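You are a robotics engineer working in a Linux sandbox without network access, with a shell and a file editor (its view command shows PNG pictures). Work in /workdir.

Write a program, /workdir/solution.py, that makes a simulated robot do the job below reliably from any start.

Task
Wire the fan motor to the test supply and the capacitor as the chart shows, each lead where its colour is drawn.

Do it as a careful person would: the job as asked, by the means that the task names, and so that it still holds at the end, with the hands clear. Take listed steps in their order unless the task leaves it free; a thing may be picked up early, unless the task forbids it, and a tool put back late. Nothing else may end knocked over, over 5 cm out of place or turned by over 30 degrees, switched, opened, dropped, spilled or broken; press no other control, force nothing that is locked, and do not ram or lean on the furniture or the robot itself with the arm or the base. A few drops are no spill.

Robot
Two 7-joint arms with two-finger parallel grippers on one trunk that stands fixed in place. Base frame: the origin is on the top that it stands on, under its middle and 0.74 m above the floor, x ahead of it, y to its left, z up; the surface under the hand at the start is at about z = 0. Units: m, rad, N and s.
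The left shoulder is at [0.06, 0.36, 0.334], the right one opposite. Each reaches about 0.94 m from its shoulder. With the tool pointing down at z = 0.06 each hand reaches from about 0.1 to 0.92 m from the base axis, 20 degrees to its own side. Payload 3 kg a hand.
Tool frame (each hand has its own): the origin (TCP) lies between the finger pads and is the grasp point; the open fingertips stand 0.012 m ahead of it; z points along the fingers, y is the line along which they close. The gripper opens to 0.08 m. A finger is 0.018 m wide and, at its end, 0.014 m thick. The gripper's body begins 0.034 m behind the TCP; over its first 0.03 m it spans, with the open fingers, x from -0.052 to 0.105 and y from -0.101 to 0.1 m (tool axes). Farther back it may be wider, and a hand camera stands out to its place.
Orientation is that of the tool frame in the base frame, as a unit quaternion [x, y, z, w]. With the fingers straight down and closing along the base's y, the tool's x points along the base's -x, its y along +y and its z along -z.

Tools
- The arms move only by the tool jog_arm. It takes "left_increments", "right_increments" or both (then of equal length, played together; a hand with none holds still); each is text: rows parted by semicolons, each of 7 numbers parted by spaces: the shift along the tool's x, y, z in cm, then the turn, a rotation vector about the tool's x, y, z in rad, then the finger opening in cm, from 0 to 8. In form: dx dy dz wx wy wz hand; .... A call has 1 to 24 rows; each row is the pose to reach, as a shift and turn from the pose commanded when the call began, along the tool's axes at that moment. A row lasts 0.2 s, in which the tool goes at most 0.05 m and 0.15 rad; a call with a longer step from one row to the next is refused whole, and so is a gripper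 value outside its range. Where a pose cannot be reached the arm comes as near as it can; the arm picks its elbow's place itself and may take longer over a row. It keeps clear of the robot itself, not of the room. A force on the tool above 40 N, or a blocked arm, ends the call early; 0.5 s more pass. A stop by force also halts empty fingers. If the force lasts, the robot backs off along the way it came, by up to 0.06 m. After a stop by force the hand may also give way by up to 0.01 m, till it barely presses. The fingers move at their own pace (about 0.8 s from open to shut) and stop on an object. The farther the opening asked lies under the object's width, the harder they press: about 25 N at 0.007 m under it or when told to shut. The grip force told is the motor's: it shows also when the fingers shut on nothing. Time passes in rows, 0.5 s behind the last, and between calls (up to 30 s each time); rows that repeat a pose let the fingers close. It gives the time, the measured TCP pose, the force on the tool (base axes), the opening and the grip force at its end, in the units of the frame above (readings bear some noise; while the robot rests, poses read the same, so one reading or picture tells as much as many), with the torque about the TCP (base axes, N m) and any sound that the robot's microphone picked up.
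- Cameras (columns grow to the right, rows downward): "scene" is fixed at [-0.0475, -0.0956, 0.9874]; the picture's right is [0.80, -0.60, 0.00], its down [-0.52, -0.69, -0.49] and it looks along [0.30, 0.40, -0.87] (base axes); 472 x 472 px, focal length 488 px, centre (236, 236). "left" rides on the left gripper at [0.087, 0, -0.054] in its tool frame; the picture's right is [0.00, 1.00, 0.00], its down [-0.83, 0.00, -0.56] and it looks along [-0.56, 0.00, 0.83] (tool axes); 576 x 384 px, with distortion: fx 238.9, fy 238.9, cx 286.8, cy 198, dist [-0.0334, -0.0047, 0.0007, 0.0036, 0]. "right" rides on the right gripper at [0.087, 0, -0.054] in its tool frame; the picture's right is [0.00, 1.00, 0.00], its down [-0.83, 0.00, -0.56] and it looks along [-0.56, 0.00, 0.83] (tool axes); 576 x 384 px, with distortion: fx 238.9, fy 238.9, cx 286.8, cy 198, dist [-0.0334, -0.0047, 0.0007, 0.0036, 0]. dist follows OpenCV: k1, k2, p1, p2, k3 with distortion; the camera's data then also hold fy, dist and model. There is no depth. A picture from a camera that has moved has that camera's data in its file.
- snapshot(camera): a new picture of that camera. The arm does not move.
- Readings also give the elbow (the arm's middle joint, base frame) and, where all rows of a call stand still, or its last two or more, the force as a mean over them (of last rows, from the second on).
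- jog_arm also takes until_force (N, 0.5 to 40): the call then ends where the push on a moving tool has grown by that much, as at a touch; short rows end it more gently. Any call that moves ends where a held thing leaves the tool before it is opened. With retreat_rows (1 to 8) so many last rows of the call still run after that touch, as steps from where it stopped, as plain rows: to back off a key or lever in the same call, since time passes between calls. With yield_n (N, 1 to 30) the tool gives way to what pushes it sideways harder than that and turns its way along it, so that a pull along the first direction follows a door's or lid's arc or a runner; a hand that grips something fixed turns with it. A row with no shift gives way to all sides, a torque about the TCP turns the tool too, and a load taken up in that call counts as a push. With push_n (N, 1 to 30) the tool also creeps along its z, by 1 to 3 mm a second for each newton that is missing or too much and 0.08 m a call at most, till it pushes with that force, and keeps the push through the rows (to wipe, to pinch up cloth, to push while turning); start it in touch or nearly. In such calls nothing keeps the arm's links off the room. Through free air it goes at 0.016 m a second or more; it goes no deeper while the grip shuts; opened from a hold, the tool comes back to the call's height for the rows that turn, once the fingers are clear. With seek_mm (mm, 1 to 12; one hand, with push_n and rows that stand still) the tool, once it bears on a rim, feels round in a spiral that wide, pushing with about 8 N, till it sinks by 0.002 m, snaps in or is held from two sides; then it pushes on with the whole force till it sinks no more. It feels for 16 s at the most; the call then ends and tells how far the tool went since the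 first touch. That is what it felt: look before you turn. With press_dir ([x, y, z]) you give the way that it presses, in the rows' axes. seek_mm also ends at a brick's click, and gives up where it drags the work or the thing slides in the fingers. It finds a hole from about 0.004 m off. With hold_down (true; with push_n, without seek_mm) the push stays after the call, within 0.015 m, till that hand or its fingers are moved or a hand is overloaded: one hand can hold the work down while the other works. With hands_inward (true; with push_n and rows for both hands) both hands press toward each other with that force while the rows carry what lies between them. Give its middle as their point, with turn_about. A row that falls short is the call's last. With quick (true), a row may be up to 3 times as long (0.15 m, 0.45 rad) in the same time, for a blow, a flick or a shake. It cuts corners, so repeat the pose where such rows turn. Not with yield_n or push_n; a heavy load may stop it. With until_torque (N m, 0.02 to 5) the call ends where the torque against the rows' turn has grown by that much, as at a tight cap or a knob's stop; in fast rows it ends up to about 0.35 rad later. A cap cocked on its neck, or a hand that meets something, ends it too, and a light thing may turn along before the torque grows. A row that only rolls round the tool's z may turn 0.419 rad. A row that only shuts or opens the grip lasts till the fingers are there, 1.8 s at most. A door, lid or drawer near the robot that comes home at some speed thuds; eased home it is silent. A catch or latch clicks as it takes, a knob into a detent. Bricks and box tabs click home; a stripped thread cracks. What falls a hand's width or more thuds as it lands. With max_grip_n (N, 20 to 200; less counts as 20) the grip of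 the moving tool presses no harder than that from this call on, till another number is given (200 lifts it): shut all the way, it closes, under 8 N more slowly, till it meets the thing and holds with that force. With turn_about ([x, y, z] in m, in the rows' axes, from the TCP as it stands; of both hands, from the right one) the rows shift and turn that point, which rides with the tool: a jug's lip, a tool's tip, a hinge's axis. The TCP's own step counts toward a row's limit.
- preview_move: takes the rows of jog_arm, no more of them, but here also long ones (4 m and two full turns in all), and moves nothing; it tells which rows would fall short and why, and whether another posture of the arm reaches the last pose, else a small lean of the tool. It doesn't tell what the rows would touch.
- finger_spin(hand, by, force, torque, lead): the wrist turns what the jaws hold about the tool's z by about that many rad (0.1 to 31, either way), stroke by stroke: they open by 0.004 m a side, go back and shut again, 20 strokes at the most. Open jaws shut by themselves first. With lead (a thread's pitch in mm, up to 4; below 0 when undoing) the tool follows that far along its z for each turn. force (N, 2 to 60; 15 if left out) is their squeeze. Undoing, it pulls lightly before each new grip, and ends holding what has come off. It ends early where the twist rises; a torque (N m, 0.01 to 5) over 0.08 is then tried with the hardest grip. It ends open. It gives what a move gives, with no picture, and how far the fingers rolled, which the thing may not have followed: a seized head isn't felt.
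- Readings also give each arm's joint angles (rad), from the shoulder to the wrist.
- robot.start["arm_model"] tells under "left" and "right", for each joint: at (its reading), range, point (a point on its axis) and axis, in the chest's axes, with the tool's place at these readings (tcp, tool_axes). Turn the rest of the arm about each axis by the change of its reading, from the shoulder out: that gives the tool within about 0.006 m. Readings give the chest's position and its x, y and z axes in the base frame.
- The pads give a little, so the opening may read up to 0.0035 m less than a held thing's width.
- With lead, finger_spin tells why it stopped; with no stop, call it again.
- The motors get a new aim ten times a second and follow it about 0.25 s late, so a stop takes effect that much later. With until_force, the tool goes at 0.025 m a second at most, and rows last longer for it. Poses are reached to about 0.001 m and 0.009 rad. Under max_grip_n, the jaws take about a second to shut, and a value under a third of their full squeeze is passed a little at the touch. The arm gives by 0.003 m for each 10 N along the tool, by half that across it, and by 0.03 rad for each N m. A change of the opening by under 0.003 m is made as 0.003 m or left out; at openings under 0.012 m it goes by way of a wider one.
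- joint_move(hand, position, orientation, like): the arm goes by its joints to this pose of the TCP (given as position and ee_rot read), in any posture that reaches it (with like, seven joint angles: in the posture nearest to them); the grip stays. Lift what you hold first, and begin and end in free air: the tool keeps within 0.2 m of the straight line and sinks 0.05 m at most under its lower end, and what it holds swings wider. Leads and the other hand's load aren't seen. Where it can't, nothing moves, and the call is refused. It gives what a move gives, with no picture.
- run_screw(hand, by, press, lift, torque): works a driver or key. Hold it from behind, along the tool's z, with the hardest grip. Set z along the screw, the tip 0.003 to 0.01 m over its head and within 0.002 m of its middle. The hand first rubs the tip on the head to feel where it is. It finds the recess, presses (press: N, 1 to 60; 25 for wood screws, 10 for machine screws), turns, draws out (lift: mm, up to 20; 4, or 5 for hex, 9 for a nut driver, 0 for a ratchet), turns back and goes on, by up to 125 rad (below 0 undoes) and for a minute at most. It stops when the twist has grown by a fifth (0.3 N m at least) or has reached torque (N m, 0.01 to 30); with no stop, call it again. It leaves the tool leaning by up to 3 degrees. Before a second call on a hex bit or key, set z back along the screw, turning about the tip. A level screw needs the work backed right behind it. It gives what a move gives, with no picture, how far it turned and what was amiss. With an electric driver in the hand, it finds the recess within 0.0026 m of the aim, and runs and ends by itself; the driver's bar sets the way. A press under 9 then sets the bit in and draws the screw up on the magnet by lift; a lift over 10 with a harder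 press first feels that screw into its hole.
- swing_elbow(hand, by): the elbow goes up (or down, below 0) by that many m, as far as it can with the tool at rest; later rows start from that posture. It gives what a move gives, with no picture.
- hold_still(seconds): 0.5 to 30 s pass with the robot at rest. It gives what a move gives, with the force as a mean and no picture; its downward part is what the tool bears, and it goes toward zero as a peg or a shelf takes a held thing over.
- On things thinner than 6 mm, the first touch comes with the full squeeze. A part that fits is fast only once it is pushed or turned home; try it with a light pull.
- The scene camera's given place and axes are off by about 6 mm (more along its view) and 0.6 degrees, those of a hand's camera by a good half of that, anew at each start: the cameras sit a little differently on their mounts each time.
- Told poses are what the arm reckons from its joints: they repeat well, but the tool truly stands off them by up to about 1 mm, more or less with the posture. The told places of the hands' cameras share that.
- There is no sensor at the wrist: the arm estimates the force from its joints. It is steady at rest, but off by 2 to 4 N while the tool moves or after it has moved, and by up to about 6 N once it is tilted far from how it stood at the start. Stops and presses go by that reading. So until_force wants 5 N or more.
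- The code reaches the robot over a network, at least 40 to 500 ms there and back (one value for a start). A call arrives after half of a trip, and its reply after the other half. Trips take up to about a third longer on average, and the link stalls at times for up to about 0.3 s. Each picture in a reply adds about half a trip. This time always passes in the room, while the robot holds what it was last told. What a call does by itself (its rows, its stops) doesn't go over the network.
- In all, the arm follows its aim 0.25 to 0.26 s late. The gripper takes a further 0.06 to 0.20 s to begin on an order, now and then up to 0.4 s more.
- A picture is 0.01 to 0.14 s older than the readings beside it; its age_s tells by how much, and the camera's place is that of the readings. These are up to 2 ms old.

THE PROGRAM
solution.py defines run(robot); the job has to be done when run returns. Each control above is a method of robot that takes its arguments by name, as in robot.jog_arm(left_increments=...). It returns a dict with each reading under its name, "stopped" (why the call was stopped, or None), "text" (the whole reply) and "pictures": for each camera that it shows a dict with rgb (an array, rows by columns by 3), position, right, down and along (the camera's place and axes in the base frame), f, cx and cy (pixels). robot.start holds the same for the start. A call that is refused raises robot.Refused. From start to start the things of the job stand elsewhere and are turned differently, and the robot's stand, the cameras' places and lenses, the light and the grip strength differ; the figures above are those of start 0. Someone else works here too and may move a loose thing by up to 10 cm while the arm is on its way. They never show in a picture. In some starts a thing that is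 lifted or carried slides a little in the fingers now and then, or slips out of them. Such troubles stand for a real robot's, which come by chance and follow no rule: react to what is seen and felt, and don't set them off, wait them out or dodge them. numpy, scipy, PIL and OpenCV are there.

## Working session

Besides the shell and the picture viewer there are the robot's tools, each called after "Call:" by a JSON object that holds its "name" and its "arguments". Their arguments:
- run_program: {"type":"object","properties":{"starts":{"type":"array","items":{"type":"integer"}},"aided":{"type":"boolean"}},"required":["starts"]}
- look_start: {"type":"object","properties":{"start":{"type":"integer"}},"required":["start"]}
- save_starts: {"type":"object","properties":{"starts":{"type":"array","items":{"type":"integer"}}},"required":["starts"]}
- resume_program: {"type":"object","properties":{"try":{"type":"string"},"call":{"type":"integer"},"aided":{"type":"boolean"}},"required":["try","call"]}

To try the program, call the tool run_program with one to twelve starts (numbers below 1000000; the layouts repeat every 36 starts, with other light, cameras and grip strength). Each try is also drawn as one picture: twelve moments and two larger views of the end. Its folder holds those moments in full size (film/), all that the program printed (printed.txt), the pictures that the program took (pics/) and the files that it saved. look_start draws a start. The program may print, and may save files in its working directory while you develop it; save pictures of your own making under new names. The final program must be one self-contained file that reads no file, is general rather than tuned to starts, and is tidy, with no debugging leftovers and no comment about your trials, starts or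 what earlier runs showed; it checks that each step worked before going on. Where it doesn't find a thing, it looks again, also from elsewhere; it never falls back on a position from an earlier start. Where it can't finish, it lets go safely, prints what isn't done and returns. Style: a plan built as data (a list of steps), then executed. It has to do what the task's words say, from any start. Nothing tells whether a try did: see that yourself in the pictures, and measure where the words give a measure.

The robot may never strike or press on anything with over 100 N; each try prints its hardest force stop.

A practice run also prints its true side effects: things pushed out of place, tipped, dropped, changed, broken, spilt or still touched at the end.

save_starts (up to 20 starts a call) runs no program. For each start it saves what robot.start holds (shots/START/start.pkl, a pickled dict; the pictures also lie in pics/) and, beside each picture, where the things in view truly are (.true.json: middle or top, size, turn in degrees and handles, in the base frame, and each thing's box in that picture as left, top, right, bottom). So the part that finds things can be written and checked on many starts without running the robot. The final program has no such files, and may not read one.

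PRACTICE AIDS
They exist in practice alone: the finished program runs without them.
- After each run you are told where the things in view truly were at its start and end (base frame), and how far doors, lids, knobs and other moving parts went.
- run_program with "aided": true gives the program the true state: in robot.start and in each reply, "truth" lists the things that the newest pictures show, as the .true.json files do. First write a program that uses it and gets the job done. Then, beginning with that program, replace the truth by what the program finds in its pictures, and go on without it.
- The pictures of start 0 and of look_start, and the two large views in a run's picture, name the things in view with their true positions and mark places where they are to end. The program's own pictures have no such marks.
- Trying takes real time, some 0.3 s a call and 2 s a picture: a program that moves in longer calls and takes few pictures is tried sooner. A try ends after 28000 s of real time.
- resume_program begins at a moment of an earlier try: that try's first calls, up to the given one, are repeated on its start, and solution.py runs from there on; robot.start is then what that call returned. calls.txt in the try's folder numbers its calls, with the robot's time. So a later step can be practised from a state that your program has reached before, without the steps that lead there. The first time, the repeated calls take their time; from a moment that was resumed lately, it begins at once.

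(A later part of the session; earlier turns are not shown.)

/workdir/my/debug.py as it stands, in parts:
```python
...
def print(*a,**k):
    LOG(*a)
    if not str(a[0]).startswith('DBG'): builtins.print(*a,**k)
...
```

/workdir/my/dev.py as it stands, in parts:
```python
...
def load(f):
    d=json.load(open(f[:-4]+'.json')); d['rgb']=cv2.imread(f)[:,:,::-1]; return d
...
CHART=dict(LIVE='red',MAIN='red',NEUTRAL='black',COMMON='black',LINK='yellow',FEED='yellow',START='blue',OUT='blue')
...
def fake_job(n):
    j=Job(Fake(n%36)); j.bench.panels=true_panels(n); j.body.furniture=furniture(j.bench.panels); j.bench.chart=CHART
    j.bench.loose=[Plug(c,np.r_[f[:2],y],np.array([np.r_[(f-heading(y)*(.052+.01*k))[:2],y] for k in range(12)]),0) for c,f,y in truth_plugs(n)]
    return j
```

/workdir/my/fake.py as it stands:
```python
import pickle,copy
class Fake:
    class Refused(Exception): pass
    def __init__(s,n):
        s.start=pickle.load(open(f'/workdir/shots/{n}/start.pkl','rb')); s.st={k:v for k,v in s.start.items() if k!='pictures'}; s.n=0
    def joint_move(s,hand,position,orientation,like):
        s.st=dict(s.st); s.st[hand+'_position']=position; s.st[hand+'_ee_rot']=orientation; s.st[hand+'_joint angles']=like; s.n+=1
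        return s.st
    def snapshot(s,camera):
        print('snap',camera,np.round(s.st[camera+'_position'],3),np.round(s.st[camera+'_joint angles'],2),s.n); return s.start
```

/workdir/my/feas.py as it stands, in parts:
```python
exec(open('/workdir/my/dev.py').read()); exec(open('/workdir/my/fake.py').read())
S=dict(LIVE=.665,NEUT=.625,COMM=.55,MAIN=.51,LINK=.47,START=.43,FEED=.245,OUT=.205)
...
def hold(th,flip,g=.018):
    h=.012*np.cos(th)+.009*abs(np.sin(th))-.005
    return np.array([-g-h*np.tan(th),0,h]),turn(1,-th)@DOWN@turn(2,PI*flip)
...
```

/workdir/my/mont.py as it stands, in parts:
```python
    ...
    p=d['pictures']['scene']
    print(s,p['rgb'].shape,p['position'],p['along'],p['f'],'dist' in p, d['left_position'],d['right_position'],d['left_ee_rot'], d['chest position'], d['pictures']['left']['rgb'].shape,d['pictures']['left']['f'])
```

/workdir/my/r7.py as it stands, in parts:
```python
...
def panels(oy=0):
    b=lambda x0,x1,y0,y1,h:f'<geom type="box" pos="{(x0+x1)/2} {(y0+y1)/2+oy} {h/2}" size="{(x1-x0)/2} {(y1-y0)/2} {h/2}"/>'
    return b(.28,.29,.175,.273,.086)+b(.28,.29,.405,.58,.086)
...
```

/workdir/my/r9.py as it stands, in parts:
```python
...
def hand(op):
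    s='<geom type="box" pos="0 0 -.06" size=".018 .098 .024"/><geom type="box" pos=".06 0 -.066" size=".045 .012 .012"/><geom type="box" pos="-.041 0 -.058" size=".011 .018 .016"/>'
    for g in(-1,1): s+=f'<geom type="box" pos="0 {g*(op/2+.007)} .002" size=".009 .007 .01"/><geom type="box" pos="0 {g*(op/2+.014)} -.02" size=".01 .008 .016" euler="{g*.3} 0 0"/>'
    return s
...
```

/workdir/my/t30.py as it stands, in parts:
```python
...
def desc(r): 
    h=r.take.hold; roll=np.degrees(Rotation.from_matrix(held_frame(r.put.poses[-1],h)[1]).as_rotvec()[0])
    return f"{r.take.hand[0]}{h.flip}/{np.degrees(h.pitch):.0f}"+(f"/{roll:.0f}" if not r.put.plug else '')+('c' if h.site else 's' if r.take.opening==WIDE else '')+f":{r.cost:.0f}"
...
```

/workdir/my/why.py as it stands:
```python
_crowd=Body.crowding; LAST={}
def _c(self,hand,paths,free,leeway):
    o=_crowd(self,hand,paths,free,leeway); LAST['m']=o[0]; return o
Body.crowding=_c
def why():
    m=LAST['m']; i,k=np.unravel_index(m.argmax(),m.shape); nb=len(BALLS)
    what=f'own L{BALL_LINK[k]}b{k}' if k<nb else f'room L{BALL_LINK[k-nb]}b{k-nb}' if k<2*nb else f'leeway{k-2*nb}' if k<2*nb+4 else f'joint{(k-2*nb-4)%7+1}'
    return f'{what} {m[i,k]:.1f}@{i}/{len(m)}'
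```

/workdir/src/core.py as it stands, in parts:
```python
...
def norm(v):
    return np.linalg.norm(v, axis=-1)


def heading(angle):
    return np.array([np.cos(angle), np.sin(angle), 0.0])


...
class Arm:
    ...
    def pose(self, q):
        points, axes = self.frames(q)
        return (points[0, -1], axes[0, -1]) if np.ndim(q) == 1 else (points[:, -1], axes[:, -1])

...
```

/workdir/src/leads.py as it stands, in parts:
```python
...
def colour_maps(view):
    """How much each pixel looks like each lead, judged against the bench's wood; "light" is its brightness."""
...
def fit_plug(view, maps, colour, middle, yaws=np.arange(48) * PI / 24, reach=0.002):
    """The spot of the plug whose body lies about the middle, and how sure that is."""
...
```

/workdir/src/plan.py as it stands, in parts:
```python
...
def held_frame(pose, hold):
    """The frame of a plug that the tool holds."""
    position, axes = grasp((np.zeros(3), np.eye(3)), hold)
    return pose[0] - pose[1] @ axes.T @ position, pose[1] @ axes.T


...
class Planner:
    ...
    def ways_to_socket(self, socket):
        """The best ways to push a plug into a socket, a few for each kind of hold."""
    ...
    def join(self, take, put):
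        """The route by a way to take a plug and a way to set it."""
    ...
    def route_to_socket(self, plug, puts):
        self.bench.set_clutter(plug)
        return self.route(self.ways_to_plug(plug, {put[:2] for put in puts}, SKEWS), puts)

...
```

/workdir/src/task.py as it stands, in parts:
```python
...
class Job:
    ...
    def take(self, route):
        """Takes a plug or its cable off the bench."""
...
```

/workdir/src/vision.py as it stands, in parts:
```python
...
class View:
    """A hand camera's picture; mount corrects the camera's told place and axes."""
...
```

```bash
cd /workdir; for n in 0 2; do echo == $n; grep -v "DBG" runs/042_start$n/log.txt | sed 's/array//;s/  */ /g;s/: it sank and bears again, or is held from/SANK/;s/: the force on the tool passed its limit/LIM/;s/: the force on the tool changed.*mu/F/;s/ t [0-9.]*$//;s/\. / /g;s/\.0,/,/g;s/, -\?0\.0[0-9]*, -\?0\.0[0-9]*\]/]/' | cut -c1-110; done
```

```text
== 0
GO black(0.085,0.669,-67) l1/40 -> (0.120,0.660,-60) cost 0.5 t 65 snap 7
 grip inhand [ 1.4 0.3 -0.2] tilt 90 w 0.0121
GO black(0.138,0.693,-59) l1/35 skew -> socket cost 5.1 t 91 snap 9
 grip inhand [ 5.6 -0.3 -0 ] tilt 90 w 0.0125
 seek0 [-11.1 -1.2 -0.8] [-1 0 -1.] [0.0136] SANK ([-5, -0.2, -1.0], 92)
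['the left tool went since the first touch']
 push [-6.1 -0.7 0.1] SNAP [-30 1 2.] ([-1, -0.2, 0.0], 91)
CASE 11 2.5 w 0.0125 24.8 ([-29, 0.8, 0.0], 90) 171.3
 seek0 [-10.4 -0.1 5.6] [-2 1 -0.] [0.0049, 0, 0.0049] SANK ([-14, 0.8, 6.0], 77)
 lever0 [-10.3 -0.1 5.4] [-13 2 8.] ([-14, 0.8, 6.0], 77)
 lever1 [-10.3 -0.3 3.5] [-14 3 5.] ([-13, 0.8, 5.0], 80)
 lever2 [-10.2 -0.5 2.4] [-14 2 9.] ([-13, 0.8, 4.0], 81)
 lever3 [-4.3 -1.3 -1.9] [-9 -1 -1.] ([-7, -0.2, 1.0], 87)
 push [-3.9 -1.4 -2 ] [-28 3 -1.] ([-7, -0.2, 1.0], 87)
 wig [ 2.8 -1.5 -2.8] SNAP [-31 3 -3.] ([-1, -0.2, 1.0], 89)
RESULT 11 2.5 True
CASE -11 2.5 w 0.0125 24.9 ([-29, 0.8, 0.0], 90) 208.7
 seek0 [-19.5 -0.7 -1.2] [-5 0 1.] [0.0002] ([-18, 0.8, 4.0], 102)
 seek-0.006 [-18.8 -0.3 -6.8] [-4 1 -1.] [0.0007] ([-18, 0.8, 0.0], 106)
 seek0.006 [-17.9 1.3 4.8] [-8 -3 0.] [0.0007] ([-17, 2.8, 12.0], 109)
RESULT -11 2.5 False
 seek0 [-11.7 -1.6 -5.7] [1 0 0.] [0.0062] SANK ([-13, -0.2, -3.0], 97)
 lever0 [-9.3 -1.6 -3.8] [-13 -2 -1.] ([-11, -0.2, -2.0], 94)
 lever1 [-3.8 -1.4 -2 ] [-10 -1 -6.] ([-5, -0.2, -1.0], 92)
 push [ 0.8 -0.9 -0.9] SNAP [-28 0 -0.] ([-1, -0.2, 0.0], 90)
CASE 6 1.5 w 0.0125 24.9 ([-29, 0.8, 1.0], 90) 303.8
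 seek0 [-9.7 -0.3 1.8] [-3 0 -1.] [0.0069] SANK ([-12, 0.8, 2.0], 85)
 lever0 [-7.9 -0.6 0.7] [-14 0 3.] ([-10, -0.2, 2.0], 86)
 lever1 [-2.9 -1 -1 ] [-12 3 3.] ([-5, -0.2, 1.0], 89)
 push [ 1.1 -1.2 -1.4] SNAP [-28 -0 3.] ([-1, -0.2, 0.0], 89)
RESULT 6 1.5 True
CASE -11 -2.5 w 0.0125 25.4 ([-28, -0.2, 0.0], 90) 326.7
 seek0 [-14.4 -1.3 -3.8] [-0 -0 -2.] [0.0053] SANK ([-13, -1.2, -5.0], 100)
 lever0 [-13.8 -1.3 -3 ] [-14 -2 -1.] ([-13, -1.2, -4.0], 98)
 lever1 [-10.9 -0.9 0.2] [-15 0 0.] ([-10, -0.2, -2.0], 94)
 lever2 [-4.9 -0.5 1.6] [-14 -1 0.] ([-5, -0.2, -1.0], 92)
 push [-0.5 -0.3 2.6] SNAP [-29 -3 2.] ([-1, -0.2, 0.0], 90)
RESULT -11 -2.5 True
CASE 14 3.5 w 0.0125 25.2 ([-29, -0.2, 1.0], 90) 358.5
 seek0 [-9.7 2.5 -3.5] [-7 -2 -0.] [0.0043] ([-16, 2.8, -4.0], 65)
 seek-0.006 [11 -0.8 -4 ] [-2 -1 0.] [0.0202] SANK ([-79, 100.8, -35.0], 90)
 push [11.3 -0.8 -3.7] [-28 2 -1.] ([-79, 100.8, -35.0], 90)
 wig [11.3 -0.8 -3.8] [-28 2 -2.] ([-79, 100.8, -35.0], 90)
 hard [11.4 -1.2 -3.7] [-2 -0 -1.] LIM a ([-79, 100.8, -35.0], 90)
 hard [11.7 -1 -3.4] [-2 0 -2.] Fch ([-79, 100.8, -35.0], 90)
RESULT 14 3.5 False
 seek0 [8.6 1.2 2.2] [ 1 1 -0.] [0.0115] SANK ([-5, 0.8, -6.0], 31)
 push [8.8 1.4 2.2] [-29 4 1.] ([-5, 0.8, -6.0], 30)
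 wig [8.8 1.4 2.2] [-28 6 -2.] ([-5, 0.8, -6.0], 30)
 hard [8.8 1 2.3] [-1 1 -1.] LIM a ([-5, 0.8, -6.0], 30)
 hard [8.6 1.5 2.3] [ 0 2 -1.] Fch ([-6, 0.8, -6.0], 29)
done
== 2
GO black(0.170,0.635,-59) l1/40 -> (0.145,0.660,-60) cost 0.5 t 59 snap 7
 grip inhand [1.5 0.4 0.8] tilt 90 w 0.0122
GO black(0.125,0.609,-60) l0/10 -> socket cost 5.7 t 82 snap 9
 grip inhand [-2.6 -0.3 0.2] tilt 90 w 0.0121
 seek0 [-3.6 0.9 -0.1] [2 1 2.] [0.0079] SANK ([-6.2, 1.2, 0.0], 89)
['the left tool went since the first touch']
 push [1.4 0.8 0.1] SNAP [-27 3 3.] ([-1.2, 1.2, 1.0], 88)
CASE 11 2.5 w 0.0121 40.8 ([-30.2, 0.2, 0.0], 88) 173.0
 seek0 [-9.8 1.6 3.1] [2 0 1.] [0.0044] SANK ([-14.2, 2.2, 6.0], 78)
 lever0 [-9.7 1.7 3.1] [-13 -1 9.] ([-14.2, 2.2, 6.0], 78)
 lever1 [-9.7 1.6 3 ] [-14 3 16.] ([-14.2, 2.2, 6.0], 78)
 lever2 [-5.9 0.3 -1.9] [-4 -3 11.] ([-10.2, 1.2, 2.0], 86)
 lever3 [-5.7 -0.4 -3.3] [ 4 -3 -5.] LIM a ([-10.2, 0.2, 0.0], 89)
 lever4 [-2.6 -0.7 -3.1] [ 1 -0 1.] LIM a ([-7.2, 0.2, 1.0], 89)
 push [-0.5 -0.6 -2.3] [ 4 -6 7.] LIM a ([-7.2, 0.2, 0.0], 89)
 wig [ 0.6 -1 -2 ] [ 4 -3 -3.] LIM a ([-6.2, 0.2, 0.0], 89)
 hard [ 2.1 -0.9 -1.1] [ 5 -5 10.] LIM a ([-6.2, 0.2, 0.0], 89)
 hard [ 1.7 -1.1 -1.2] [ 1 -2 3.] Fch ([-6.2, 0.2, 0.0], 90)
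RESULT 11 2.5 False
 seek0 [-6.4 0.6 -1.6] [ 0 -0 2.] [0.006] SANK ([-13.2, 0.2, -3.0], 97)
 push [-5.6 0.3 -1.5] [-28 2 7.] ([-12.2, 0.2, -2.0], 96)
 wig [-1 0.7 0 ] [-31 3 12.] ([-8.2, 0.2, -1.0], 93)
 hard [ 5.6 0.8 -0.1] [-6 4 5.] LIM a ([-3.2, 1.2, 0.0], 91)
 hard [5.5 0.6 0.1] [ 1 1 -2.] Fch ([-3.2, 0.2, 0.0], 90)
done
```

```bash
cd /workdir; for n in 13 1; do echo == $n; grep -v "DBG\|^GO\|inhand" runs/042_start$n/log.txt | sed 's/array//;s/  */ /g;s/: it sank and bears again, or is held from/SANK/;s/: the force on the tool passed its limit/LIM/;s/: the force on the tool changed.*mu/F/;s/ t [0-9.]*$//;s/\. / /g;s/\.0,/,/g;s/, -\?0\.0[0-9]*, -\?0\.0[0-9]*\]/]/;s/(\[\(-[0-9.]*\), [-0-9.]*, \([-0-9.]*\)\]/(\1 \2/' | cut -c1-90 | tr '\n' '|' | sed 's/|CASE/\nCASE/g'; echo; done
```

```text
== 13
 seek0 [-7.7 -0.6 0.7] [-3 3 -0.] [0.008] SANK (-5.8 1.0, 88)|['the left tool went since the first touch']| push [-3.2 -0.8 0.6] SNAP [-19 1 -0.] (-0.8 1.0, 89)
CASE 11 2.5 w 0.0119 41.0 (-28.8 0.0, 90) 143.2| seek0 [-9.8 0.1 3.7] [-1 2 1.] [0.0047] SANK (-12.8 5.0, 79)| lever0 [-9.8 0.1 3.7] [-13 2 8.] (-12.8 5.0, 79)| lever1 [-9.7 0.1 3 ] [-14 3 12.] (-12.8 4.0, 80)| lever2 [-8.7 -0.2 1 ] [-16 2 12.] (-11.8 3.0, 84)| lever3 [-4 -0.7 -1.6] [-10 0 11.] (-6.8 1.0, 88)| push [-1.2 -1.1 -1.9] [-28 3 8.] (-4.8 1.0, 88)| wig [ 2.7 -1.4 -2.4] SNAP [-29 1 8.] (-0.8 0.0, 89)|RESULT 11 2.5 True
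CASE -11 2.5 w 0.0119 41.3 (-27.8 0.0, 90) 177.1| seek0 [-19.7 0.8 -1 ] [-6 2 0.] [0] (-17.8 3.0, 101)| seek-0.006 [-14.7 -2.1 -8.1] [-2 3 2.] [0.0052] SANK (-12.8 -4.0, 99)| lever0 [-14.2 -2 -7.5] [-12 2 -3.] (-12.8 -4.0, 98)| lever1 [-13.4 -2 -6.4] [-15 1 -8.] (-11.8 -3.0, 97)| lever2 [-6.9 -1.5 -3.3] [-11 1 -4.] (-5.8 -1.0, 92)| push [-1.4 -1.2 -2.5] SNAP [-28 5 -1.] (-0.8 0.0, 91)|RESULT -11 2.5 True
CASE 6 1.5 w 0.0119 41.3 (-29.8 -1.0, 91) 219.9| seek0 [-9.4 -0.2 2.4] [-4 4 1.] [0.0067] SANK (-11.8 3.0, 84)| lever0 [-9.2 -0.3 2.3] [-14 3 7.] (-11.8 3.0, 84)| lever1 [-7.2 -0.6 1.2] [-14 1 8.] (-9.8 2.0, 86)| lever2 [-4.2 -0.9 -0.7] [-13 0 10.] (-5.8 0.0, 89)| push [ 1.6 -1 -0.6] SNAP [-29 2 7.] (-0.8 0.0, 89)|RESULT 6 1.5 True
CASE -11 -2.5 w 0.0119 41.2 (-29.8 1.0, 91) 244.3| seek0 [-13.3 -1 -2.9] [-1 4 0.] [0.006] SANK (-12.8 -3.0, 97)| lever0 [-12.5 -1.2 -2 ] [-16 3 -2.] (-11.8 -3.0, 96)| lever1 [-10.3 -0.8 -0.2] [-12 1 -1.] (-9.8 -2.0, 94)| lever2 [-6.5 -0.6 1.4] [-13 -0 -2.] (-6.8 -1.0, 92)| push [-0.4 -0.6 2.4] SNAP [-28 2 2.] (-0.8 0.0, 90)|RESULT -11 -2.5 True
CASE 14 3.5 w 0.0119 41.3 (-28.8 0.0, 91) 271.2| seek0 [-10.2 0 5.2] [-1 2 1.] [0.0042] SANK (-13.8 7.0, 76)| lever0 [-10.1 0 5.2] [-12 3 8.] (-13.8 7.0, 76)| lever1 [-10.2 0 4.8] [-12 4 14.] (-13.8 6.0, 77)| lever2 [-10 -0.2 3.6] [-15 4 15.] (-13.8 6.0, 78)| lever3 [-9.3 -0.7 0.7] [-16 5 13.] (-12.8 3.0, 83)| lever4 [-7 -1.1 -1.2] [-14 2 11.] (-9.8 2.0, 86)| lever5 [-3.3 -1.7 -4.4] [-9 4 5.] (-5.8 0.0, 90)| push [ 2.8 -1.8 -4.5] SNAP [-27 9 1.] (-0.8 0.0, 91)|RESULT 14 3.5 True
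CASE -7 0 w 0.0119 41.0 (-27.8 1.0, 90) 306.5| seek0 [-12.5 -1.8 -3.8] [-1 2 2.] [0.0069] SANK (-11.8 -2.0, 96)| lever0 [-8.6 -1.9 -2.2] [-11 1 -2.] (-7.8 -1.0, 93)| push [-1.6 -1.3 -1.3] SNAP [-25 4 6.] (-1.8 -1.0, 91)|RESULT -7 0 True|done|
== 1
 seek0 [-8.3 0.3 1.2] [ 0 0 -1.] [0.0079] SANK (-5.7 0.0, 89)|['the left tool went since the first touch']| push [-3.3 0.4 1.7] SNAP [-30 3 -3.] (-0.7 1.0, 89)
CASE 11 2.5 w 0.0122 44.1 (-30.7 1.0, 89) 148.3| seek0 [-8.7 0.6 2.2] [ 0 1 -2.] [0.0044] SANK (-13.7 5.0, 79)| push [-8.6 0.6 2.4] [-29 3 -2.] (-13.7 6.0, 78)| wig [-8.6 0.6 2.5] [-30 0 -2.] (-13.7 6.0, 78)| hard [-8.5 0.6 2.4] [-2 1 -2.] LIM a (-13.7 6.0, 78)| hard [-8.7 0.5 2.3] [ 1 -0 -1.] Fch (-13.7 6.0, 78)|RESULT 11 2.5 False| seek0 [-2.5 0.2 -0.5] [-2 1 -1.] [0.0116] SANK (-5.7 1.0, 89)| push [ 2.6 -0 -0.4] SNAP [-26 -1 -1.] (-0.7 1.0, 88)
CASE -11 2.5 w 0.012 43.8 (-30.7 0.0, 89) 189.1| seek0 [-17.4 0.2 -1 ] [-6 -0 -3.] [0] (-17.7 2.0, 99)| seek-0.006 [-12 -0.9 -7.3] [ 0 -0 -2.] [0.0051] SANK (-12.7 -4.0, 99)| lever0 [-11.6 -0.9 -6.8] [-13 -3 -5.] (-12.7 -4.0, 98)| lever1 [-11.4 -0.9 -6.3] [-14 -3 -14.] (-12.7 -3.0, 97)| lever2 [-5.6 -0.4 -3.2] [-10 -3 -9.] (-6.7 -1.0, 93)| push [ 0.9 -0.2 -2.2] SNAP [-29 2 -4.] (-0.7 0.0, 91)|RESULT -11 2.5 True
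CASE 6 1.5 w 0.0122 43.9 (-30.7 2.0, 90) 232.2| seek0 [-6.8 0.2 -0.3] [ 1 1 -0.] [0.0028] SANK (-10.7 2.0, 86)| push [-6.6 0.3 -0.3] [-28 -0 -0.] (-10.7 2.0, 86)| wig [-6.6 0.2 -0.3] [-30 1 -0.] (-10.7 2.0, 86)| hard [-6.4 0.3 -0.4] [ 4 -1 -0.] LIM a (-10.7 2.0, 86)| hard [-5.9 0.2 -0.6] [ 2 -2 2.] Fch (-10.7 2.0, 86)|RESULT 6 1.5 False| seek0 [-1.9 -0.1 -1.4] [-1 1 -1.] [0.0132] SANK (-5.7 0.0, 91)| push [ 3.1 -0 -1 ] SNAP [-31 3 0.] None
CASE -11 -2.5 w 0.012 43.6 (-30.7 0.0, 90) 272.5| seek0 [-10.7 -0.3 -0.6] [ 1 -1 -3.] [0.0066] SANK (-11.7 -3.0, 96)| lever0 [-9 -0.2 0.6] [-15 1 -1.] (-10.7 -2.0, 95)| lever1 [-4.6 0.2 2 ] [-12 0 -3.] (-6.7 -1.0, 92)| push [1.4 0.3 2.9] SNAP [-28 2 -0.] (-0.7 0.0, 91)|RESULT -11 -2.5 True
CASE 14 3.5 w 0.012 44.1 (-31.7 0.0, 91) 294.6| seek0 [-7.3 1.5 3.3] [ 0 1 -1.] [0.0042] SANK (-13.7 6.0, 77)| push [-7.2 1.5 3.6] [-27 4 -1.] (-13.7 6.0, 77)| wig [-7.1 1.5 3.7] [-31 3 -1.] (-13.7 6.0, 77)| hard [-7.1 1.5 3.6] [ 1 -0 -1.] LIM a (-13.7 6.0, 77)| hard [-7 1.5 3.6] [ 1 -1 -1.] Fch (-13.7 6.0, 77)|RESULT 14 3.5 False| seek0 [-2.2 -0 -0.1] [-0 -1 -3.] [0.0068, 0, 0.0002] SANK (-5.7 0.0, 90)| push [3.2 0.3 0.4] SNAP [-28 2 -2.] (-0.7 0.0, 90)
CASE -7 0 w 0.0122 43.5 (-29.7 1.0, 89) 336.1| seek0 [-4.3 -0.4 -1.2] [ 1 -0 -2.] [0.0133, 0, -0.0008] SANK (-5.7 -1.0, 92)| push [ 1.2 -0.1 -0.7] SNAP [-27 0 4.] (-0.7 0.0, 91)|RESULT -7 0 True|done|
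```

```bash
cd /workdir
for n in 2 16; do grep -n -B4 -A5 "KNOCK.*\(5[0-9]\) N" runs/040_start$n/log.txt | grep -v "  route" | cut -c1-260; echo; done; grep -h "KNOCK" runs/040_*/log.txt runs/039_*/log.txt | cut -c1-150 | sed 's/the force on the tool passed its limit//'
```

```text
123-DBG sweep True 1 0.16 [-0.01  0.01 -0.01 -0.01 -0.16 -0.    0.15] [0.218 0.374 0.077] None
124-   before inhand [4.2 0.5 2.9] tilt 90 w 0.0165 t 713.1
125-DBG seek START [-12.2   0.9  -1.4] False [-0.7, -0.6, -1.7] ): it sank and bears again, or is held fro
126-DBG push START [-6.5  1.3 -1.8] True [-1.2, 1.5, -1.6] d): the force on the tool changed by as mu
127:DBG KNOCK stopped (right hand): the force on the tool passed its limit at 59 N (the readings are fro [0.3069, 0.7842, 0.4602] [0.2527, 0.3745, 0.1069]
128-DBG swing off right [ 0.46  0.66 -0.19 -0.08 -0.18 -0.75 -0.76]
129-the right arm was stopped: stopped (right hand): the force on the tool passed its limit at 59 N (the readings are from after the stop); the commanded pose is now the measured one
130-DBG sweep True 5 0.1 [ 0.04 -0.01 -0.05  0.    0.08 -0.   -0.06] [0.415 0.332 0.335] None
131-DBG sweep True 5 0.17 [ 0.14 -0.01 -0.14  0.01  0.01 -0.01 -0.  ] [0.49  0.203 0.562] None
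132-DBG sweep True 8 0.22 [ 0.17 -0.   -0.14 -0.   -0.05  0.    0.03] [ 0.563 -0.236  0.592] None

123-DBG seek START [-17.4  -1.3   3.2] False [0.8, -1.0, -1.8] ): it sank and bears again, or is held fro
124-DBG push START [-17.1  -1.1   3.1] False [1.7, -0.1, -1.7] d): the force on the tool changed by as mu
125-DBG push START [ 1.9 -0.6  1.6] False [-18.7, -8.0, -0.9] 
126-DBG push START [ 2.4 -0.5  1.4] True [-37.5, -8.5, 0.6] 
127:DBG KNOCK stopped (right hand): the force on the tool passed its limit at 56 N (the readings are fro [0.3069, 0.7849, 0.4595] [0.2522, 0.4231, 0.0998]
128-DBG swing off right [ 0.06  0.35  0.09 -0.07 -0.22 -0.14 -0.24]
129-the right arm was stopped: stopped (right hand): the force on the tool passed its limit at 56 N (the readings are from after the stop); the commanded pose is now the measured one
130-DBG sweep True 4 0.18 [-0.07  0.09  0.17 -0.02 -0.17  0.1   0.04] [0.36  0.371 0.225] None
131-DBG sweep True 5 0.18 [-0.09  0.05  0.14 -0.01 -0.09  0.04  0.03] [0.465 0.249 0.402] None
132-DBG sweep True 2 0.07 [-0.05  0.01  0.06  0.01 -0.02 -0.    0.01] [0.487 0.185 0.474] None

DBG KNOCK stopped in row 4 (right hand):  at 44 N (the reading [0.3089, 0.7841, 0.4595] [0.2356, 0.4184, 0.0396]
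DBG KNOCK stopped in row 11 (right hand):  at 44 N (the readin [0.3071, 0.7844, 0.4599] [0.2324, 0.4197, 0.0411]
DBG KNOCK stopped in row 11 (right hand):  at 45 N (the readin [0.307, 0.7845, 0.4598] [0.233, 0.4202, 0.0407]
DBG KNOCK stopped in row 3 (right hand):  at 40 N (the reading [0.3069, 0.7847, 0.4598] [0.234, 0.4188, 0.0462]
DBG KNOCK stopped in row 5 (right hand):  at 48 N (the reading [0.3072, 0.7846, 0.4599] [0.2404, 0.4175, 0.0437]
DBG KNOCK stopped in row 9 (left hand):  at 45 N (the readings [0.235, 0.6258, 0.0545] [0.4946, -0.359, 0.5962]
DBG KNOCK stopped (right hand):  at 56 N (the readings are fro [0.3069, 0.7849, 0.4595] [0.2522, 0.4231, 0.0998]
DBG KNOCK stopped in row 4 (left hand):  at 48 N (the readings [0.2479, 0.5091, 0.0517] [0.4945, -0.3593, 0.5957
DBG KNOCK stopped (right hand):  at 59 N (the readings are fro [0.3069, 0.7842, 0.4602] [0.2527, 0.3745, 0.1069]
DBG KNOCK stopped in row 6 (left hand):  at 47 N (the readings [0.2274, 0.461, 0.054] [0.494, -0.3605, 0.5963]
DBG KNOCK stopped in row 5 (left hand):  at 42 N (the readings [0.2275, 0.461, 0.0541] [0.494, -0.3607, 0.5963]
DBG KNOCK stopped in row 6 (left hand):  at 44 N (the readings [0.2352, 0.4634, 0.0553] [0.494, -0.3611, 0.5962]
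```

```bash
cd /workdir; cat my/dev.py; cat my/t38.py; cat my/sn.py
```

```text
import glob,json,sys,time,pickle,os
for f in ('src/core','src/motion','src/vision','src/leads','src/panels','src/bench','src/plan','src/task'): exec(open(f'/workdir/{f}.py').read())
np.set_printoptions(precision=4,suppress=True,linewidth=170)
def load(f):
    d=json.load(open(f[:-4]+'.json')); d['rgb']=cv2.imread(f)[:,:,::-1]; return d
def pics(run,cam='left'): return [f for f in sorted(glob.glob(f'/workdir/runs/{run}/pics/*_{cam}.png')) if '/000_' not in f]
def truth_plugs(n):
    out={}
    for f in glob.glob(f'/workdir/shots/{n%36}/pics/*.true.json')+glob.glob(f'/workdir/runs/007_start{n}/pics/*.true.json'):
        for t in json.load(open(f))['things']:
            if t['name'].endswith(' plug') and 'yaw' in t:
                d=heading(np.radians(t['yaw']+90)); out[tuple(np.round(t['centre'][:2],2))]=(t['name'].split()[0],np.array(t['centre'])*[1,1,0]+[0,0,.0065]+.012*d,np.arctan2(d[1],d[0]))
    return list(out.values())
OFFS={**{n:(0,0) for n in range(36)},4:(-.05,-.05),32:(-.05,0),10:(-.05,.05),27:(-.05,.05),29:(-.05,.05),2:(0,-.05),11:(0,-.05),25:(0,-.05)}
def draw(v,items,name=None,k=1):
    im=(255*(v.rgb/255)**.8).astype(np.uint8)[:,:,::-1].copy()
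    if k!=1: im=cv2.resize(im,None,fx=k,fy=k,interpolation=cv2.INTER_CUBIC)
    for spot,txt in items:
        P=(v.project(place(spot,np.array([(.018,0),(0,0),(0,.0065),(-.028,.0065),(-.028,-.0065),(0,-.0065),(0,0)])))+.5)*k-.5
        cv2.polylines(im,[np.round(P*8).astype(np.int32)],False,(0,255,0),1,cv2.LINE_AA,3); cv2.putText(im,txt,tuple(int(a) for a in P[0]+6),0,.35,(255,255,255),1)
    if name: cv2.putText(im,name,(3,12),0,.45,(0,255,255),1)
    return im
def sheet(ims,cols,f='/workdir/my/z.png'):
    ims=list(ims)
    while len(ims)%cols: ims.append(ims[0]*0)
    cv2.imwrite(f,np.vstack([np.hstack(ims[i:i+cols]) for i in range(0,len(ims),cols)]))
def crop(v,spot,txt='',half=.04,S=250,img=None):
    c=v.project(place(spot,np.array([(-.01,0)])))[0]; h=max(int(half*v.focal[0]/abs((place(spot,np.zeros((1,2)))[0]-v.position)@v.axes[:,2])),12); k=S/(2*h); x0,y0=int(c[0])-h,int(c[1])-h
    src=(255*(v.rgb/255)**.8).astype(np.uint8)[:,:,::-1] if img is None else cv2.cvtColor((np.clip(img,0,1)*255).astype(np.uint8),cv2.COLOR_GRAY2BGR)
    im=cv2.resize(cv2.copyMakeBorder(src,400,400,400,400,0)[y0+400:y0+400+2*h,x0+400:x0+400+2*h],(S,S),interpolation=cv2.INTER_CUBIC)
    P=(v.project(place(spot,np.array([(.018,0),(0,.0065),(-.028,.0065),(-.028,-.0065),(0,-.0065)])))+.5-[x0,y0])*k-.5
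    for p in P: cv2.circle(im,tuple(int(round(a)) for a in p),1,(0,255,0),-1)
    cv2.putText(im,txt,(3,12),0,.4,(0,255,255),1); return im
def overlay(v,B,k=2,g=.7):
    im=cv2.resize((255*(v.rgb/255)**g).astype(np.uint8)[:,:,::-1],None,fx=k,fy=k,interpolation=cv2.INTER_CUBIC)
    def line(P):
        if (((P-v.position)@v.axes[:,2])<.03).any(): return
        cv2.polylines(im,[np.round(((v.project(P)+.5)*k-.5)*8).astype(np.int32)],False,(0,255,0),1,cv2.LINE_AA,3)
    for b in B:
        if b.round_about is not None:
            a=np.linspace(0,2*PI,30); j=b.round_about
            for s in (-1,1):
                L=np.zeros((30,3)); L[:,j]=s*b.half[j]; L[:,j-1]=np.cos(a)*b.half[j-1]; L[:,j-2]=np.sin(a)*b.half[j-1]; line(b.middle+L@b.axes.T)
            continue
        for j in range(3):
            for s in ((1,1),(1,-1),(-1,1),(-1,-1)):
                L=np.zeros((8,3)); L[:,j]=np.linspace(-1,1,8); L[:,j-1],L[:,j-2]=s; line(b.middle+(L*b.half)@b.axes.T)
    return im

def DEBUG(*a): pass
def true_panels(n):
    ox,oy=OFFS[n%36]; return np.array([[.26+ox,.645+oy],[.26+ox,.49+oy],[.26+ox,.225+oy]])
CHART=dict(LIVE='red',MAIN='red',NEUTRAL='black',COMMON='black',LINK='yellow',FEED='yellow',START='blue',OUT='blue')
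exec(open('/workdir/my/fake.py').read())
def fake_job(n):
    j=Job(Fake(n%36)); j.bench.panels=true_panels(n); j.body.furniture=furniture(j.bench.panels); j.bench.chart=CHART
    j.bench.loose=[Plug(c,np.r_[f[:2],y],np.array([np.r_[(f-heading(y)*(.052+.01*k))[:2],y] for k in range(12)]),0) for c,f,y in truth_plugs(n)]
    return j
exec(open('/workdir/my/t30.py').read().split("def one")[0]); P=builtins.print
exec(open('/workdir/my/why.py').read())
n,s=int(sys.argv[1]),sys.argv[2]; spot=np.array([float(a) for a in sys.argv[3:6]])*[1,1,PI/180]
j=fake_job(n); b=j.bench; B=j.body; pl=j.planner; order=['LINK','FEED','START','OUT','COMMON','NEUTRAL','MAIN','LIVE']; b.seated=set(order[:order.index(s)])
H=Plug(CHART[s],spot,np.zeros((0,3)),0); b.loose=[H]; puts=pl.ways_to_socket(s); b.set_clutter(H)
takes=pl.ways_to_plug(H,{p[:2] for p in puts},SKEWS)
for t in takes:
  for p in puts:
    if t[:2]==p[:2]:
        r=pl.join(t,p); h=t.hand; A=B.arms[h]
        with B.alone(h): own,room=B.clearance(h,r.path[2:-1],.013)
        i=np.unravel_index(own.argmin(),own.shape); k=np.unravel_index(room.argmin(),room.shape); sl=np.minimum(r.path-A.range[:,0],A.range[:,1]-r.path); m=np.unravel_index(sl.argmin(),sl.shape)
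        P(desc(r),t.hold.back,'take %.1f put %.1f'%(t.costs.min(),p.costs.min()),'own %.0f@%d L%d'%(own[i]*1e3,i[0],BALL_LINK[i[1]]),'room %.0f@%d L%d'%(room[k]*1e3,k[0],BALL_LINK[k[1]]),'slack %.2f@%d j%d'%(sl[m],m[0],m[1]+1),'step %.2f'%np.abs(np.diff(r.path[1:],axis=0)).max(),why(),'q7',r.path[[0,-1],6].round(2))
P('puts',' '.join(f"{w.hand[0]}{w.hold.flip}/{np.degrees(w.hold.pitch):.0f}/{np.degrees(Rotation.from_matrix(held_frame(w.poses[-1],w.hold)[1]).as_rotvec()[0]):.0f}/{w.hold.back*1e3:.0f}:{w.costs.min():.1f}" for w in puts))
al=pl.ways_to_plug(H,[(h,k) for h in HANDS for k in PLUG_HOLDS],SKEWS)
P('takes',' '.join(f"{w.hand[0]}{w.hold.flip}/{np.degrees(w.hold.pitch):.0f}/{w.hold.back*1e3:.0f}{'s'*(w.opening==WIDE)}:{w.costs.min():.1f}" for w in al))
import sys,pickle,numpy as np,cv2,glob
# usage: sn.py run cols scale gamma n n n  -> my/z.png from snapNN.pkl
r=glob.glob('/workdir/runs/'+sys.argv[1]+'*')[0]; cols=int(sys.argv[2]); sc=float(sys.argv[3]); g=float(sys.argv[4])
ims=[]
for n in sys.argv[5:]:
    s=pickle.load(open(f'{r}/snap{int(n):02d}.pkl','rb'))
    im=(255*(np.asarray(s['pic']['rgb'])/255.)**g).astype(np.uint8)[...,::-1]
    im=cv2.resize(im,None,fx=sc,fy=sc,interpolation=cv2.INTER_CUBIC).copy()
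    cv2.putText(im,f"{n} t{s['state']['time_s']:.0f}",(5,18),0,.6,(0,255,255),2); ims.append(im)
while len(ims)%cols: ims.append(0*ims[0])
cv2.imwrite('/workdir/my/z.png',np.vstack([np.hstack(ims[i:i+cols]) for i in range(0,len(ims),cols)]))
```

```bash
cd /workdir; cat > my/t40.py <<'EOF'
exec(open('/workdir/my/dev.py').read())
R=[]
for f in sorted(glob.glob('/workdir/runs/0[34][0-9]_*/snap*.pkl')):
    if int(f.split('/')[3][:3])<38: continue
    s=pickle.load(open(f,'rb'))
    if not s['truth']: continue
    v=View(s['pic'],s['mounts'][s['hand']]); maps=None
    tcp=np.array(s['state'][s['hand']+'_position'])
    for t in s['truth']:
        if t['name'].endswith(' plug') and t['centre'][2]<.0085 and abs(t.get('tilt',90)-90)<3 and norm(np.array(t['centre'])-tcp)<.085:
            maps=maps or colour_maps(v); c=t['name'].split()[0]
            spot,sure=fit_plug(v,maps,c,np.array(t['centre'][:2]))
            if sure<.45: continue
            d=heading(spot[2]); e=(np.array(t['centre'])+.012*d)[:2]-spot[:2]
            r=v.position-np.array(t['centre']); n=np.array([-d[1],d[0]])
            R.append((COLOURS.index(c),s['hand']=='right',e@d[:2]*1e3,e@n*1e3,r@d/r[2],r[:2]@n/r[2],sure))
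R=np.array(R); print(len(R))
for lo,hi in ((-3,-1),(-1,-.6),(-.6,-.2),(-.2,.1),(.1,.4),(.4,2)):
    for h in (0,1):
        m=(R[:,4]>lo)&(R[:,4]<=hi)&(R[:,1]==h)
        if m.sum(): print(lo,hi,'LR'[h],m.sum(),'along %.1f±%.1f'%(R[m,2].mean(),R[m,2].std()),'side %.1f±%.1f'%(R[m,3].mean(),R[m,3].std()),' by colour',[round(R[m&(R[:,0]==k),2].mean(),1) if (m&(R[:,0]==k)).any() else None for k in range(4)])
EOF
OMP_NUM_THREADS=1 python my/t40.py 2>&1 | sed 's/np.float64//g'
```

```text
120
-3 -1 L 7 along -2.1±3.6 side 0.1±0.5  by colour [(-0.2), (-10.3), None, (-3.6)]
-3 -1 R 5 along -2.0±0.8 side 1.0±0.8  by colour [None, None, (-2.0), None]
-1 -0.6 L 14 along -0.4±1.0 side -0.3±0.8  by colour [(-0.0), (-1.3), (-0.7), None]
-1 -0.6 R 1 along -3.5±0.0 side 0.5±0.0  by colour [None, None, (-3.5), None]
-0.6 -0.2 L 1 along -0.4±0.0 side -0.9±0.0  by colour [None, None, (-0.4), None]
-0.2 0.1 L 11 along 0.3±1.0 side -0.1±0.6  by colour [None, (1.2), (-0.2), None]
0.1 0.4 L 43 along 2.0±0.7 side 0.3±0.7  by colour [(2.3), (2.2), (1.7), (1.7)]
0.1 0.4 R 3 along 2.7±0.4 side -0.9±1.0  by colour [None, None, (2.7), None]
0.4 2 L 1 along 1.8±0.0 side -0.0±0.0  by colour [None, None, (1.8), None]
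0.4 2 R 34 along 3.4±0.8 side -0.5±1.0  by colour [None, None, (3.5), (3.3)]
```

View /workdir/runs/040_start1/film.png

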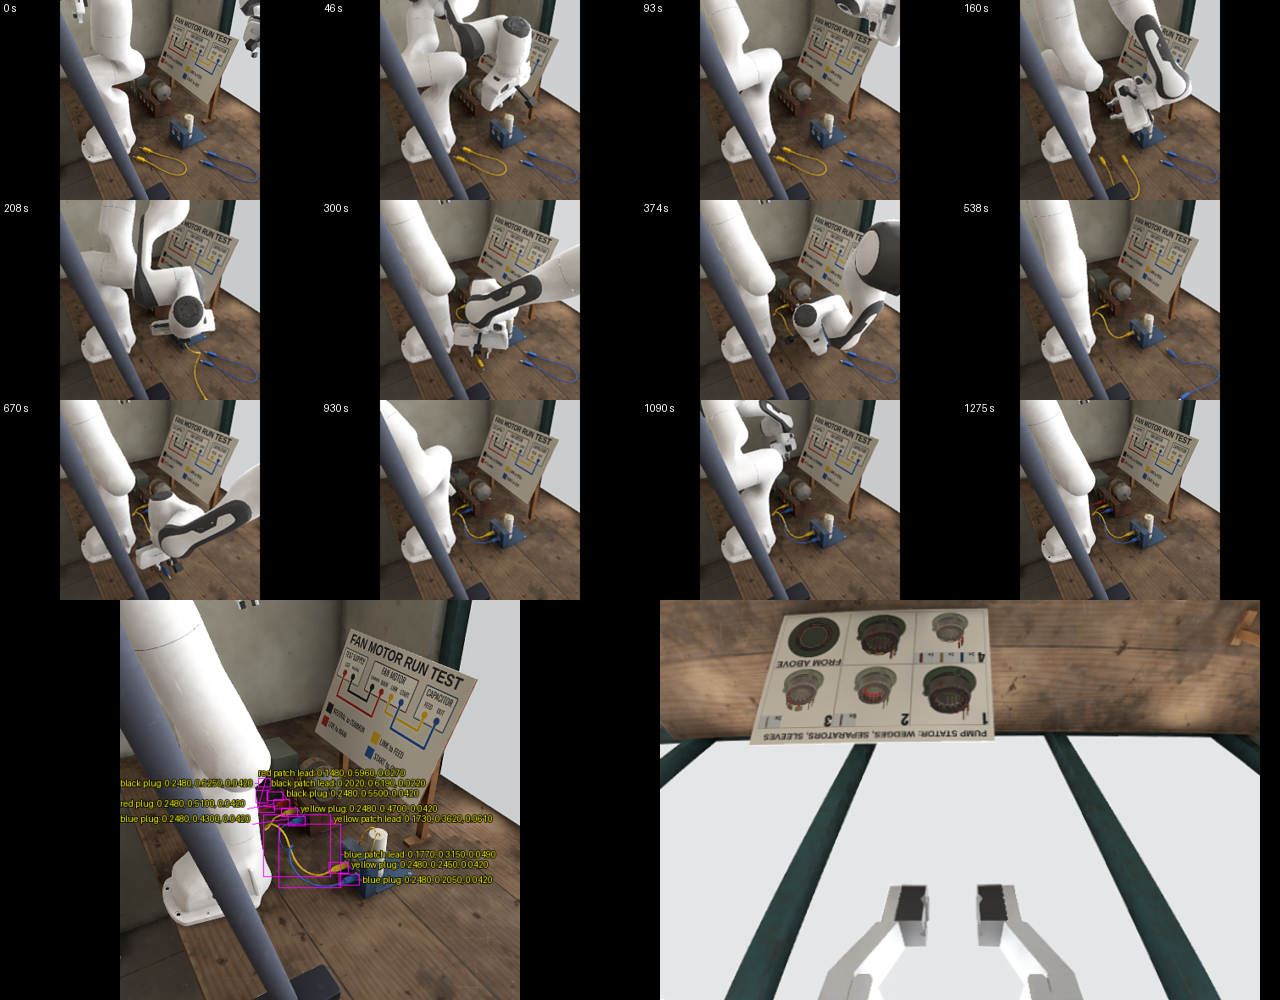

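```bash
cd /workdir; awk '/push LINK/{f=1} /GO blue/{if(f)exit} f' runs/040_start1/log.txt | grep -v "DBG note" | sed 's/DBG //;s/  */ /g' | cut -c1-150 | grep -v "^ route" | tail -42; ls runs/040_start1/*.pkl | tail -1; cat my/t30.py my/t32.py
```

```text
push LINK [-1.9 1.9 3.8] True [0.7, 0.7, -2.4] : the force on the tool changed by as much
GO yellow(0.143,0.137,-98) r1/20 skew -> socket cost 9.4 t 278 snap 13
aim [2.9 3.6 3. ] 1.01
down [ 11.7 -0.5 -28.7] [-1.7, 0.9, 0.8] None
the fingers did not get down to the yellow lead
GO yellow(0.143,0.140,-97) r0/25 skew -> socket cost 12.4 t 316 snap 15
aim [-1.4 -3. 0. ] 0.91
 grip inhand [-5.8 -0.6 0.2] tilt 90 w 0.012 t 346.6
sweep True 8 0.07 [-0.07 0.03 0.07 -0. -0.05 0.02 0.03] [0.178 0.216 0.119] None
sweep True 8 0.09 [ 0.07 -0.02 -0.07 0. 0.05 -0.02 -0.02] [0.21 0.202 0.093] None
sweep True 4 0.13 [ 0.12 -0.03 -0.13 -0.01 0.02 -0.06 0.02] [0.209 0.24 0.079] None
 before inhand [-6. 0.2 -0.6] tilt 90 w 0.012 t 363.8
seek FEED [ 8.1 -0.1 0.8] True [-0.8, 0.3, 0.3] ): it sank and bears again, or is held fro
push FEED [ 8.2 -0.2 0.8] True [-9.9, -1.0, 0.8] 
runs/040_start1/snap45.pkl
exec(open('/workdir/my/dev.py').read())
from multiprocessing import Pool
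import builtins
def print(*a): pass
def desc(r): 
    h=r.take.hold; roll=np.degrees(Rotation.from_matrix(held_frame(r.put.poses[-1],h)[1]).as_rotvec()[0])
    return f"{r.take.hand[0]}{h.flip}/{np.degrees(h.pitch):.0f}"+(f"/{roll:.0f}" if not r.put.plug else '')+('c' if h.site else 's' if r.take.opening==WIDE else '')+f":{r.cost:.0f}"
def best(j,H,s):
    pl=j.planner; puts=pl.ways_to_socket(s)
    if not puts: return 'NOPUT'
    r=pl.route_to_socket(H,puts)
    if r: return desc(r)
    r=pl.route_to_stage(H,puts); return 'STAGE '+desc(r) if r else 'NONE'
def one(n):
    j=fake_job(n); b=j.bench; pl=j.planner; out=[]; t=time.time(); hd=lambda s:sorted(b.plugs(CHART[s]),key=b.leads_the_way,reverse=True)
    for pair in (('LINK','START'),('COMMON','MAIN')):
        P=hd(pair[1])
        if P and min(p.spot[0] for p in P)<b.panels[1,0]-.02:
            r=next(filter(None,(pl.route_aside(x,PANEL_OF[b.partner(pair[1])]) for x in P)),None); out.append('aside '+(desc(r) if r else 'NONE'))
            if r: H=r.put.plug; b.loose=[p for p in b.loose if p.colour!=H.colour]+[H,H._replace(spot=H.spot-.25*heading(H.spot[2]))]; b.moved[H.colour]=H.spot,True
        for s in pair:
            P=hd(s)
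            if len(P)==2: out.append(f"{s[:3]} {best(j,P[0],s)}")
            b.loose=[p for p in b.loose if p.colour!=CHART[s]]; b.seated|={s,b.partner(s)}
    return f'{n} '+' | '.join(out)+f' {time.time()-t:.0f}s'
if __name__=='__main__':
    with Pool(2) as p:
        for o in p.imap(one,[int(a) for a in sys.argv[1:]] or range(36)): builtins.print(o,flush=True)
exec(open('/workdir/my/t30.py').read().split("def one")[0])
def one(a):
    n,s,spot=a; j=fake_job(n); b=j.bench; order=['LINK','FEED','START','OUT','COMMON','NEUTRAL','MAIN','LIVE']; b.seated=set(order[:order.index(s)])
    H=Plug(CHART[s],np.r_[spot[:2],np.radians(spot[2])]+np.r_[OFFS[n],0],np.zeros((0,3)),0); b.loose=[H]; t=time.time()
    return f'{spot} {best(j,H,s)} {time.time()-t:.0f}s'
if __name__=='__main__':
    with Pool(2) as p:
        for s,spots in (('FEED',[(.09,.15,255),(.12,.14,260),(.15,.13,270),(.18,.13,280)]),('OUT',[(.09,.12,255),(.12,.11,260),(.15,.1,270),(.18,.1,280)]),('NEUTRAL',[(.1,.85,100),(.17,.86,90),(.22,.85,70)]),('LIVE',[(.1,.82,100),(.17,.83,90),(.22,.82,70)])):
            builtins.print(s,' | '.join(p.map(one,[(int(sys.argv[1]),s,x) for x in spots])),flush=True)
```

```bash
cd /workdir; cat > my/t41.py <<'EOF'
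exec(open('/workdir/my/t30.py').read().split("def one")[0]); P=builtins.print
def show(j,r):
    A=j.body.arms[r.take.hand]; out=[]
    for q in r.path[1::2]:
        o,a=held_frame(A.pose(q),r.take.hold); y,p,ro=Rotation.from_matrix(a).as_euler('ZYX',degrees=True); o=o-np.r_[j.bench.panels[2],0]
        out.append('%.0f,%.0f,%.0f/%.0f,%.0f,%.0f'%(*(o*100),y%360,-p,ro))
    return ' '.join(out)
def one(a):
    n,s,spot,key=a; j=fake_job(n); b=j.bench; pl=j.planner; order=['LINK','FEED','START','OUT']; b.seated=set(order[:order.index(s)])
    H=Plug(CHART[s],np.r_[spot[:2],np.radians(spot[2])],np.zeros((0,3)),0); b.loose=[H]
    puts=[p for p in pl.ways_to_socket(s) if not key or f'{p.hand[0]}{p.hold.flip}/{np.degrees(p.hold.pitch):.0f}'==key]
    r=pl.route_to_socket(H,puts); return f'{n} {s} {spot} '+(desc(r)+'\n    '+show(j,r) if r else 'NONE')
if __name__=='__main__':
    C=[(1,'FEED',(.143,.14,-97),'r0/25'),(16,'FEED',(.115,.137,-105),'r0/25'),(0,'FEED',(.147,.139,-96),'r1/20'),(3,'FEED',(.131,.136,-97),'r1/0'),(6,'FEED',(.17,.137,-72),'l0/10'),(13,'FEED',(.166,.136,-84),'l0/5'),(3,'OUT',(.144,.091,-86),'r1/6'),(2,'FEED',(.135,.096,-92),'r1/0')]
    with Pool(2) as p:
        for o in p.imap(one,C): P(o)
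EOF
OMP_NUM_THREADS=1 python my/t41.py; for r in runs/039_* runs/040_*; do echo $r $(awk '/push LINK.*True/{f=1} /GO blue/{if(f)exit} f' $r/log.txt | grep "^GO\|^the" | sed 's/cost.*//;s/yellow//g'); done
```

```text
1 FEED (0.143, 0.14, -97) r0/25/30s:12
    -13,-8,3/231,-0,-0 -12,-8,4/245,-4,-4 -13,-7,5/252,-8,-7 -10,-5,7/259,-13,-7 -6,-1,10/274,-20,-1 -4,2,9/284,-22,0 -3,2,9/291,-27,2 -3,-0,9/309,-31,10 -4,-2,7/342,-18,22 -4,0,7/358,-5,27
16 FEED (0.115, 0.137, -105) NONE
0 FEED (0.147, 0.139, -96) r1/20/40s:9
    -13,-8,3/232,-0,-0 -13,-9,4/247,-3,-4 -13,-7,5/257,-7,-11 -11,-4,7/268,-13,-11 -7,-0,8/284,-17,-5 -5,0,6/292,-17,-3 -4,1,6/303,-20,1 -4,2,6/317,-23,9 -4,2,6/334,-18,22 -4,2,7/349,-8,32 -3,2,7/360,-0,40
3 FEED (0.131, 0.136, -97) NONE
6 FEED (0.17, 0.137, -72) l0/10/20s:12
    -8,-8,3/320,-0,-0 -9,-9,3/304,-4,2 -11,-10,4/284,-8,2 -12,-8,4/266,-11,0 -11,-6,5/259,-13,-1 -9,-4,7/264,-15,0 -7,-4,9/279,-14,5 -2,-3,11/303,-10,7 -1,-2,11/319,-7,11 -3,-2,10/337,-4,10 -4,-1,8/349,-2,13 -3,2,7/360,-0,20
13 FEED (0.166, 0.136, -84) l0/5/10s:10
    -8,-8,3/308,0,0 -10,-10,4/290,-2,5 -10,-9,4/272,-5,7 -11,-7,4/260,-8,7 -9,-5,5/262,-12,9 -8,-3,7/267,-15,11 -5,-1,9/281,-14,13 -3,-1,10/292,-10,13 -0,-1,11/318,-2,11 -3,-2,10/340,0,9 -4,-0,8/352,0,9
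3 OUT (0.144, 0.091, -86) r1/6/30:5
    -12,-13,3/274,-0,0 -12,-10,4/269,-2,-2 -13,-7,4/267,-5,-6 -11,-4,7/270,-9,-5 -9,-1,8/281,-12,-3 -6,0,8/292,-11,1 -5,1,7/302,-11,3 -4,1,7/314,-11,9 -4,1,7/328,-8,15 -4,-0,7/341,-5,21 -4,-1,7/354,-3,27
2 FEED (0.135, 0.096, -92) r1/0/-20:6
    -12,-8,3/268,0,0 -12,-5,4/267,0,-0 -10,-2,6/272,-1,0 -8,0,7/280,-2,-1 -7,1,7/292,-1,-2 -6,2,7/304,1,-3 -6,2,8/317,2,-7 -4,3,10/335,4,-11 -4,5,9/354,-1,-14
runs/039_start3 GO (0.131,0.136,-97) r1/0 -> socket
runs/039_start6 GO (0.143,0.144,-97) l1/0 -> (0.220,0.160,-10) GO (0.215,0.146,-68) l0/-40 -> (0.170,0.135,-70) GO (0.170,0.137,-72) l0/10 skew -> socket
runs/040_start0 GO (0.147,0.139,-96) r1/20 skew -> socket
runs/040_start1 GO (0.143,0.137,-98) r1/20 skew -> socket the fingers did not get down to the lead GO (0.143,0.140,-97) r0/25 skew -> socket
runs/040_start11
runs/040_start13 GO (0.144,0.146,-97) r1/0 -> (0.195,0.160,-40) GO (0.183,0.150,-87) l0/-40 -> (0.145,0.160,-40) GO (0.133,0.154,-94) l0/-40 -> (0.170,0.135,-70) GO (0.166,0.136,-84) l0/5 skew -> socket
runs/040_start16 GO (0.115,0.137,-105) r0/25 skew -> socket
runs/040_start2 GO (0.135,0.096,-92) r1/0 -> socket
```

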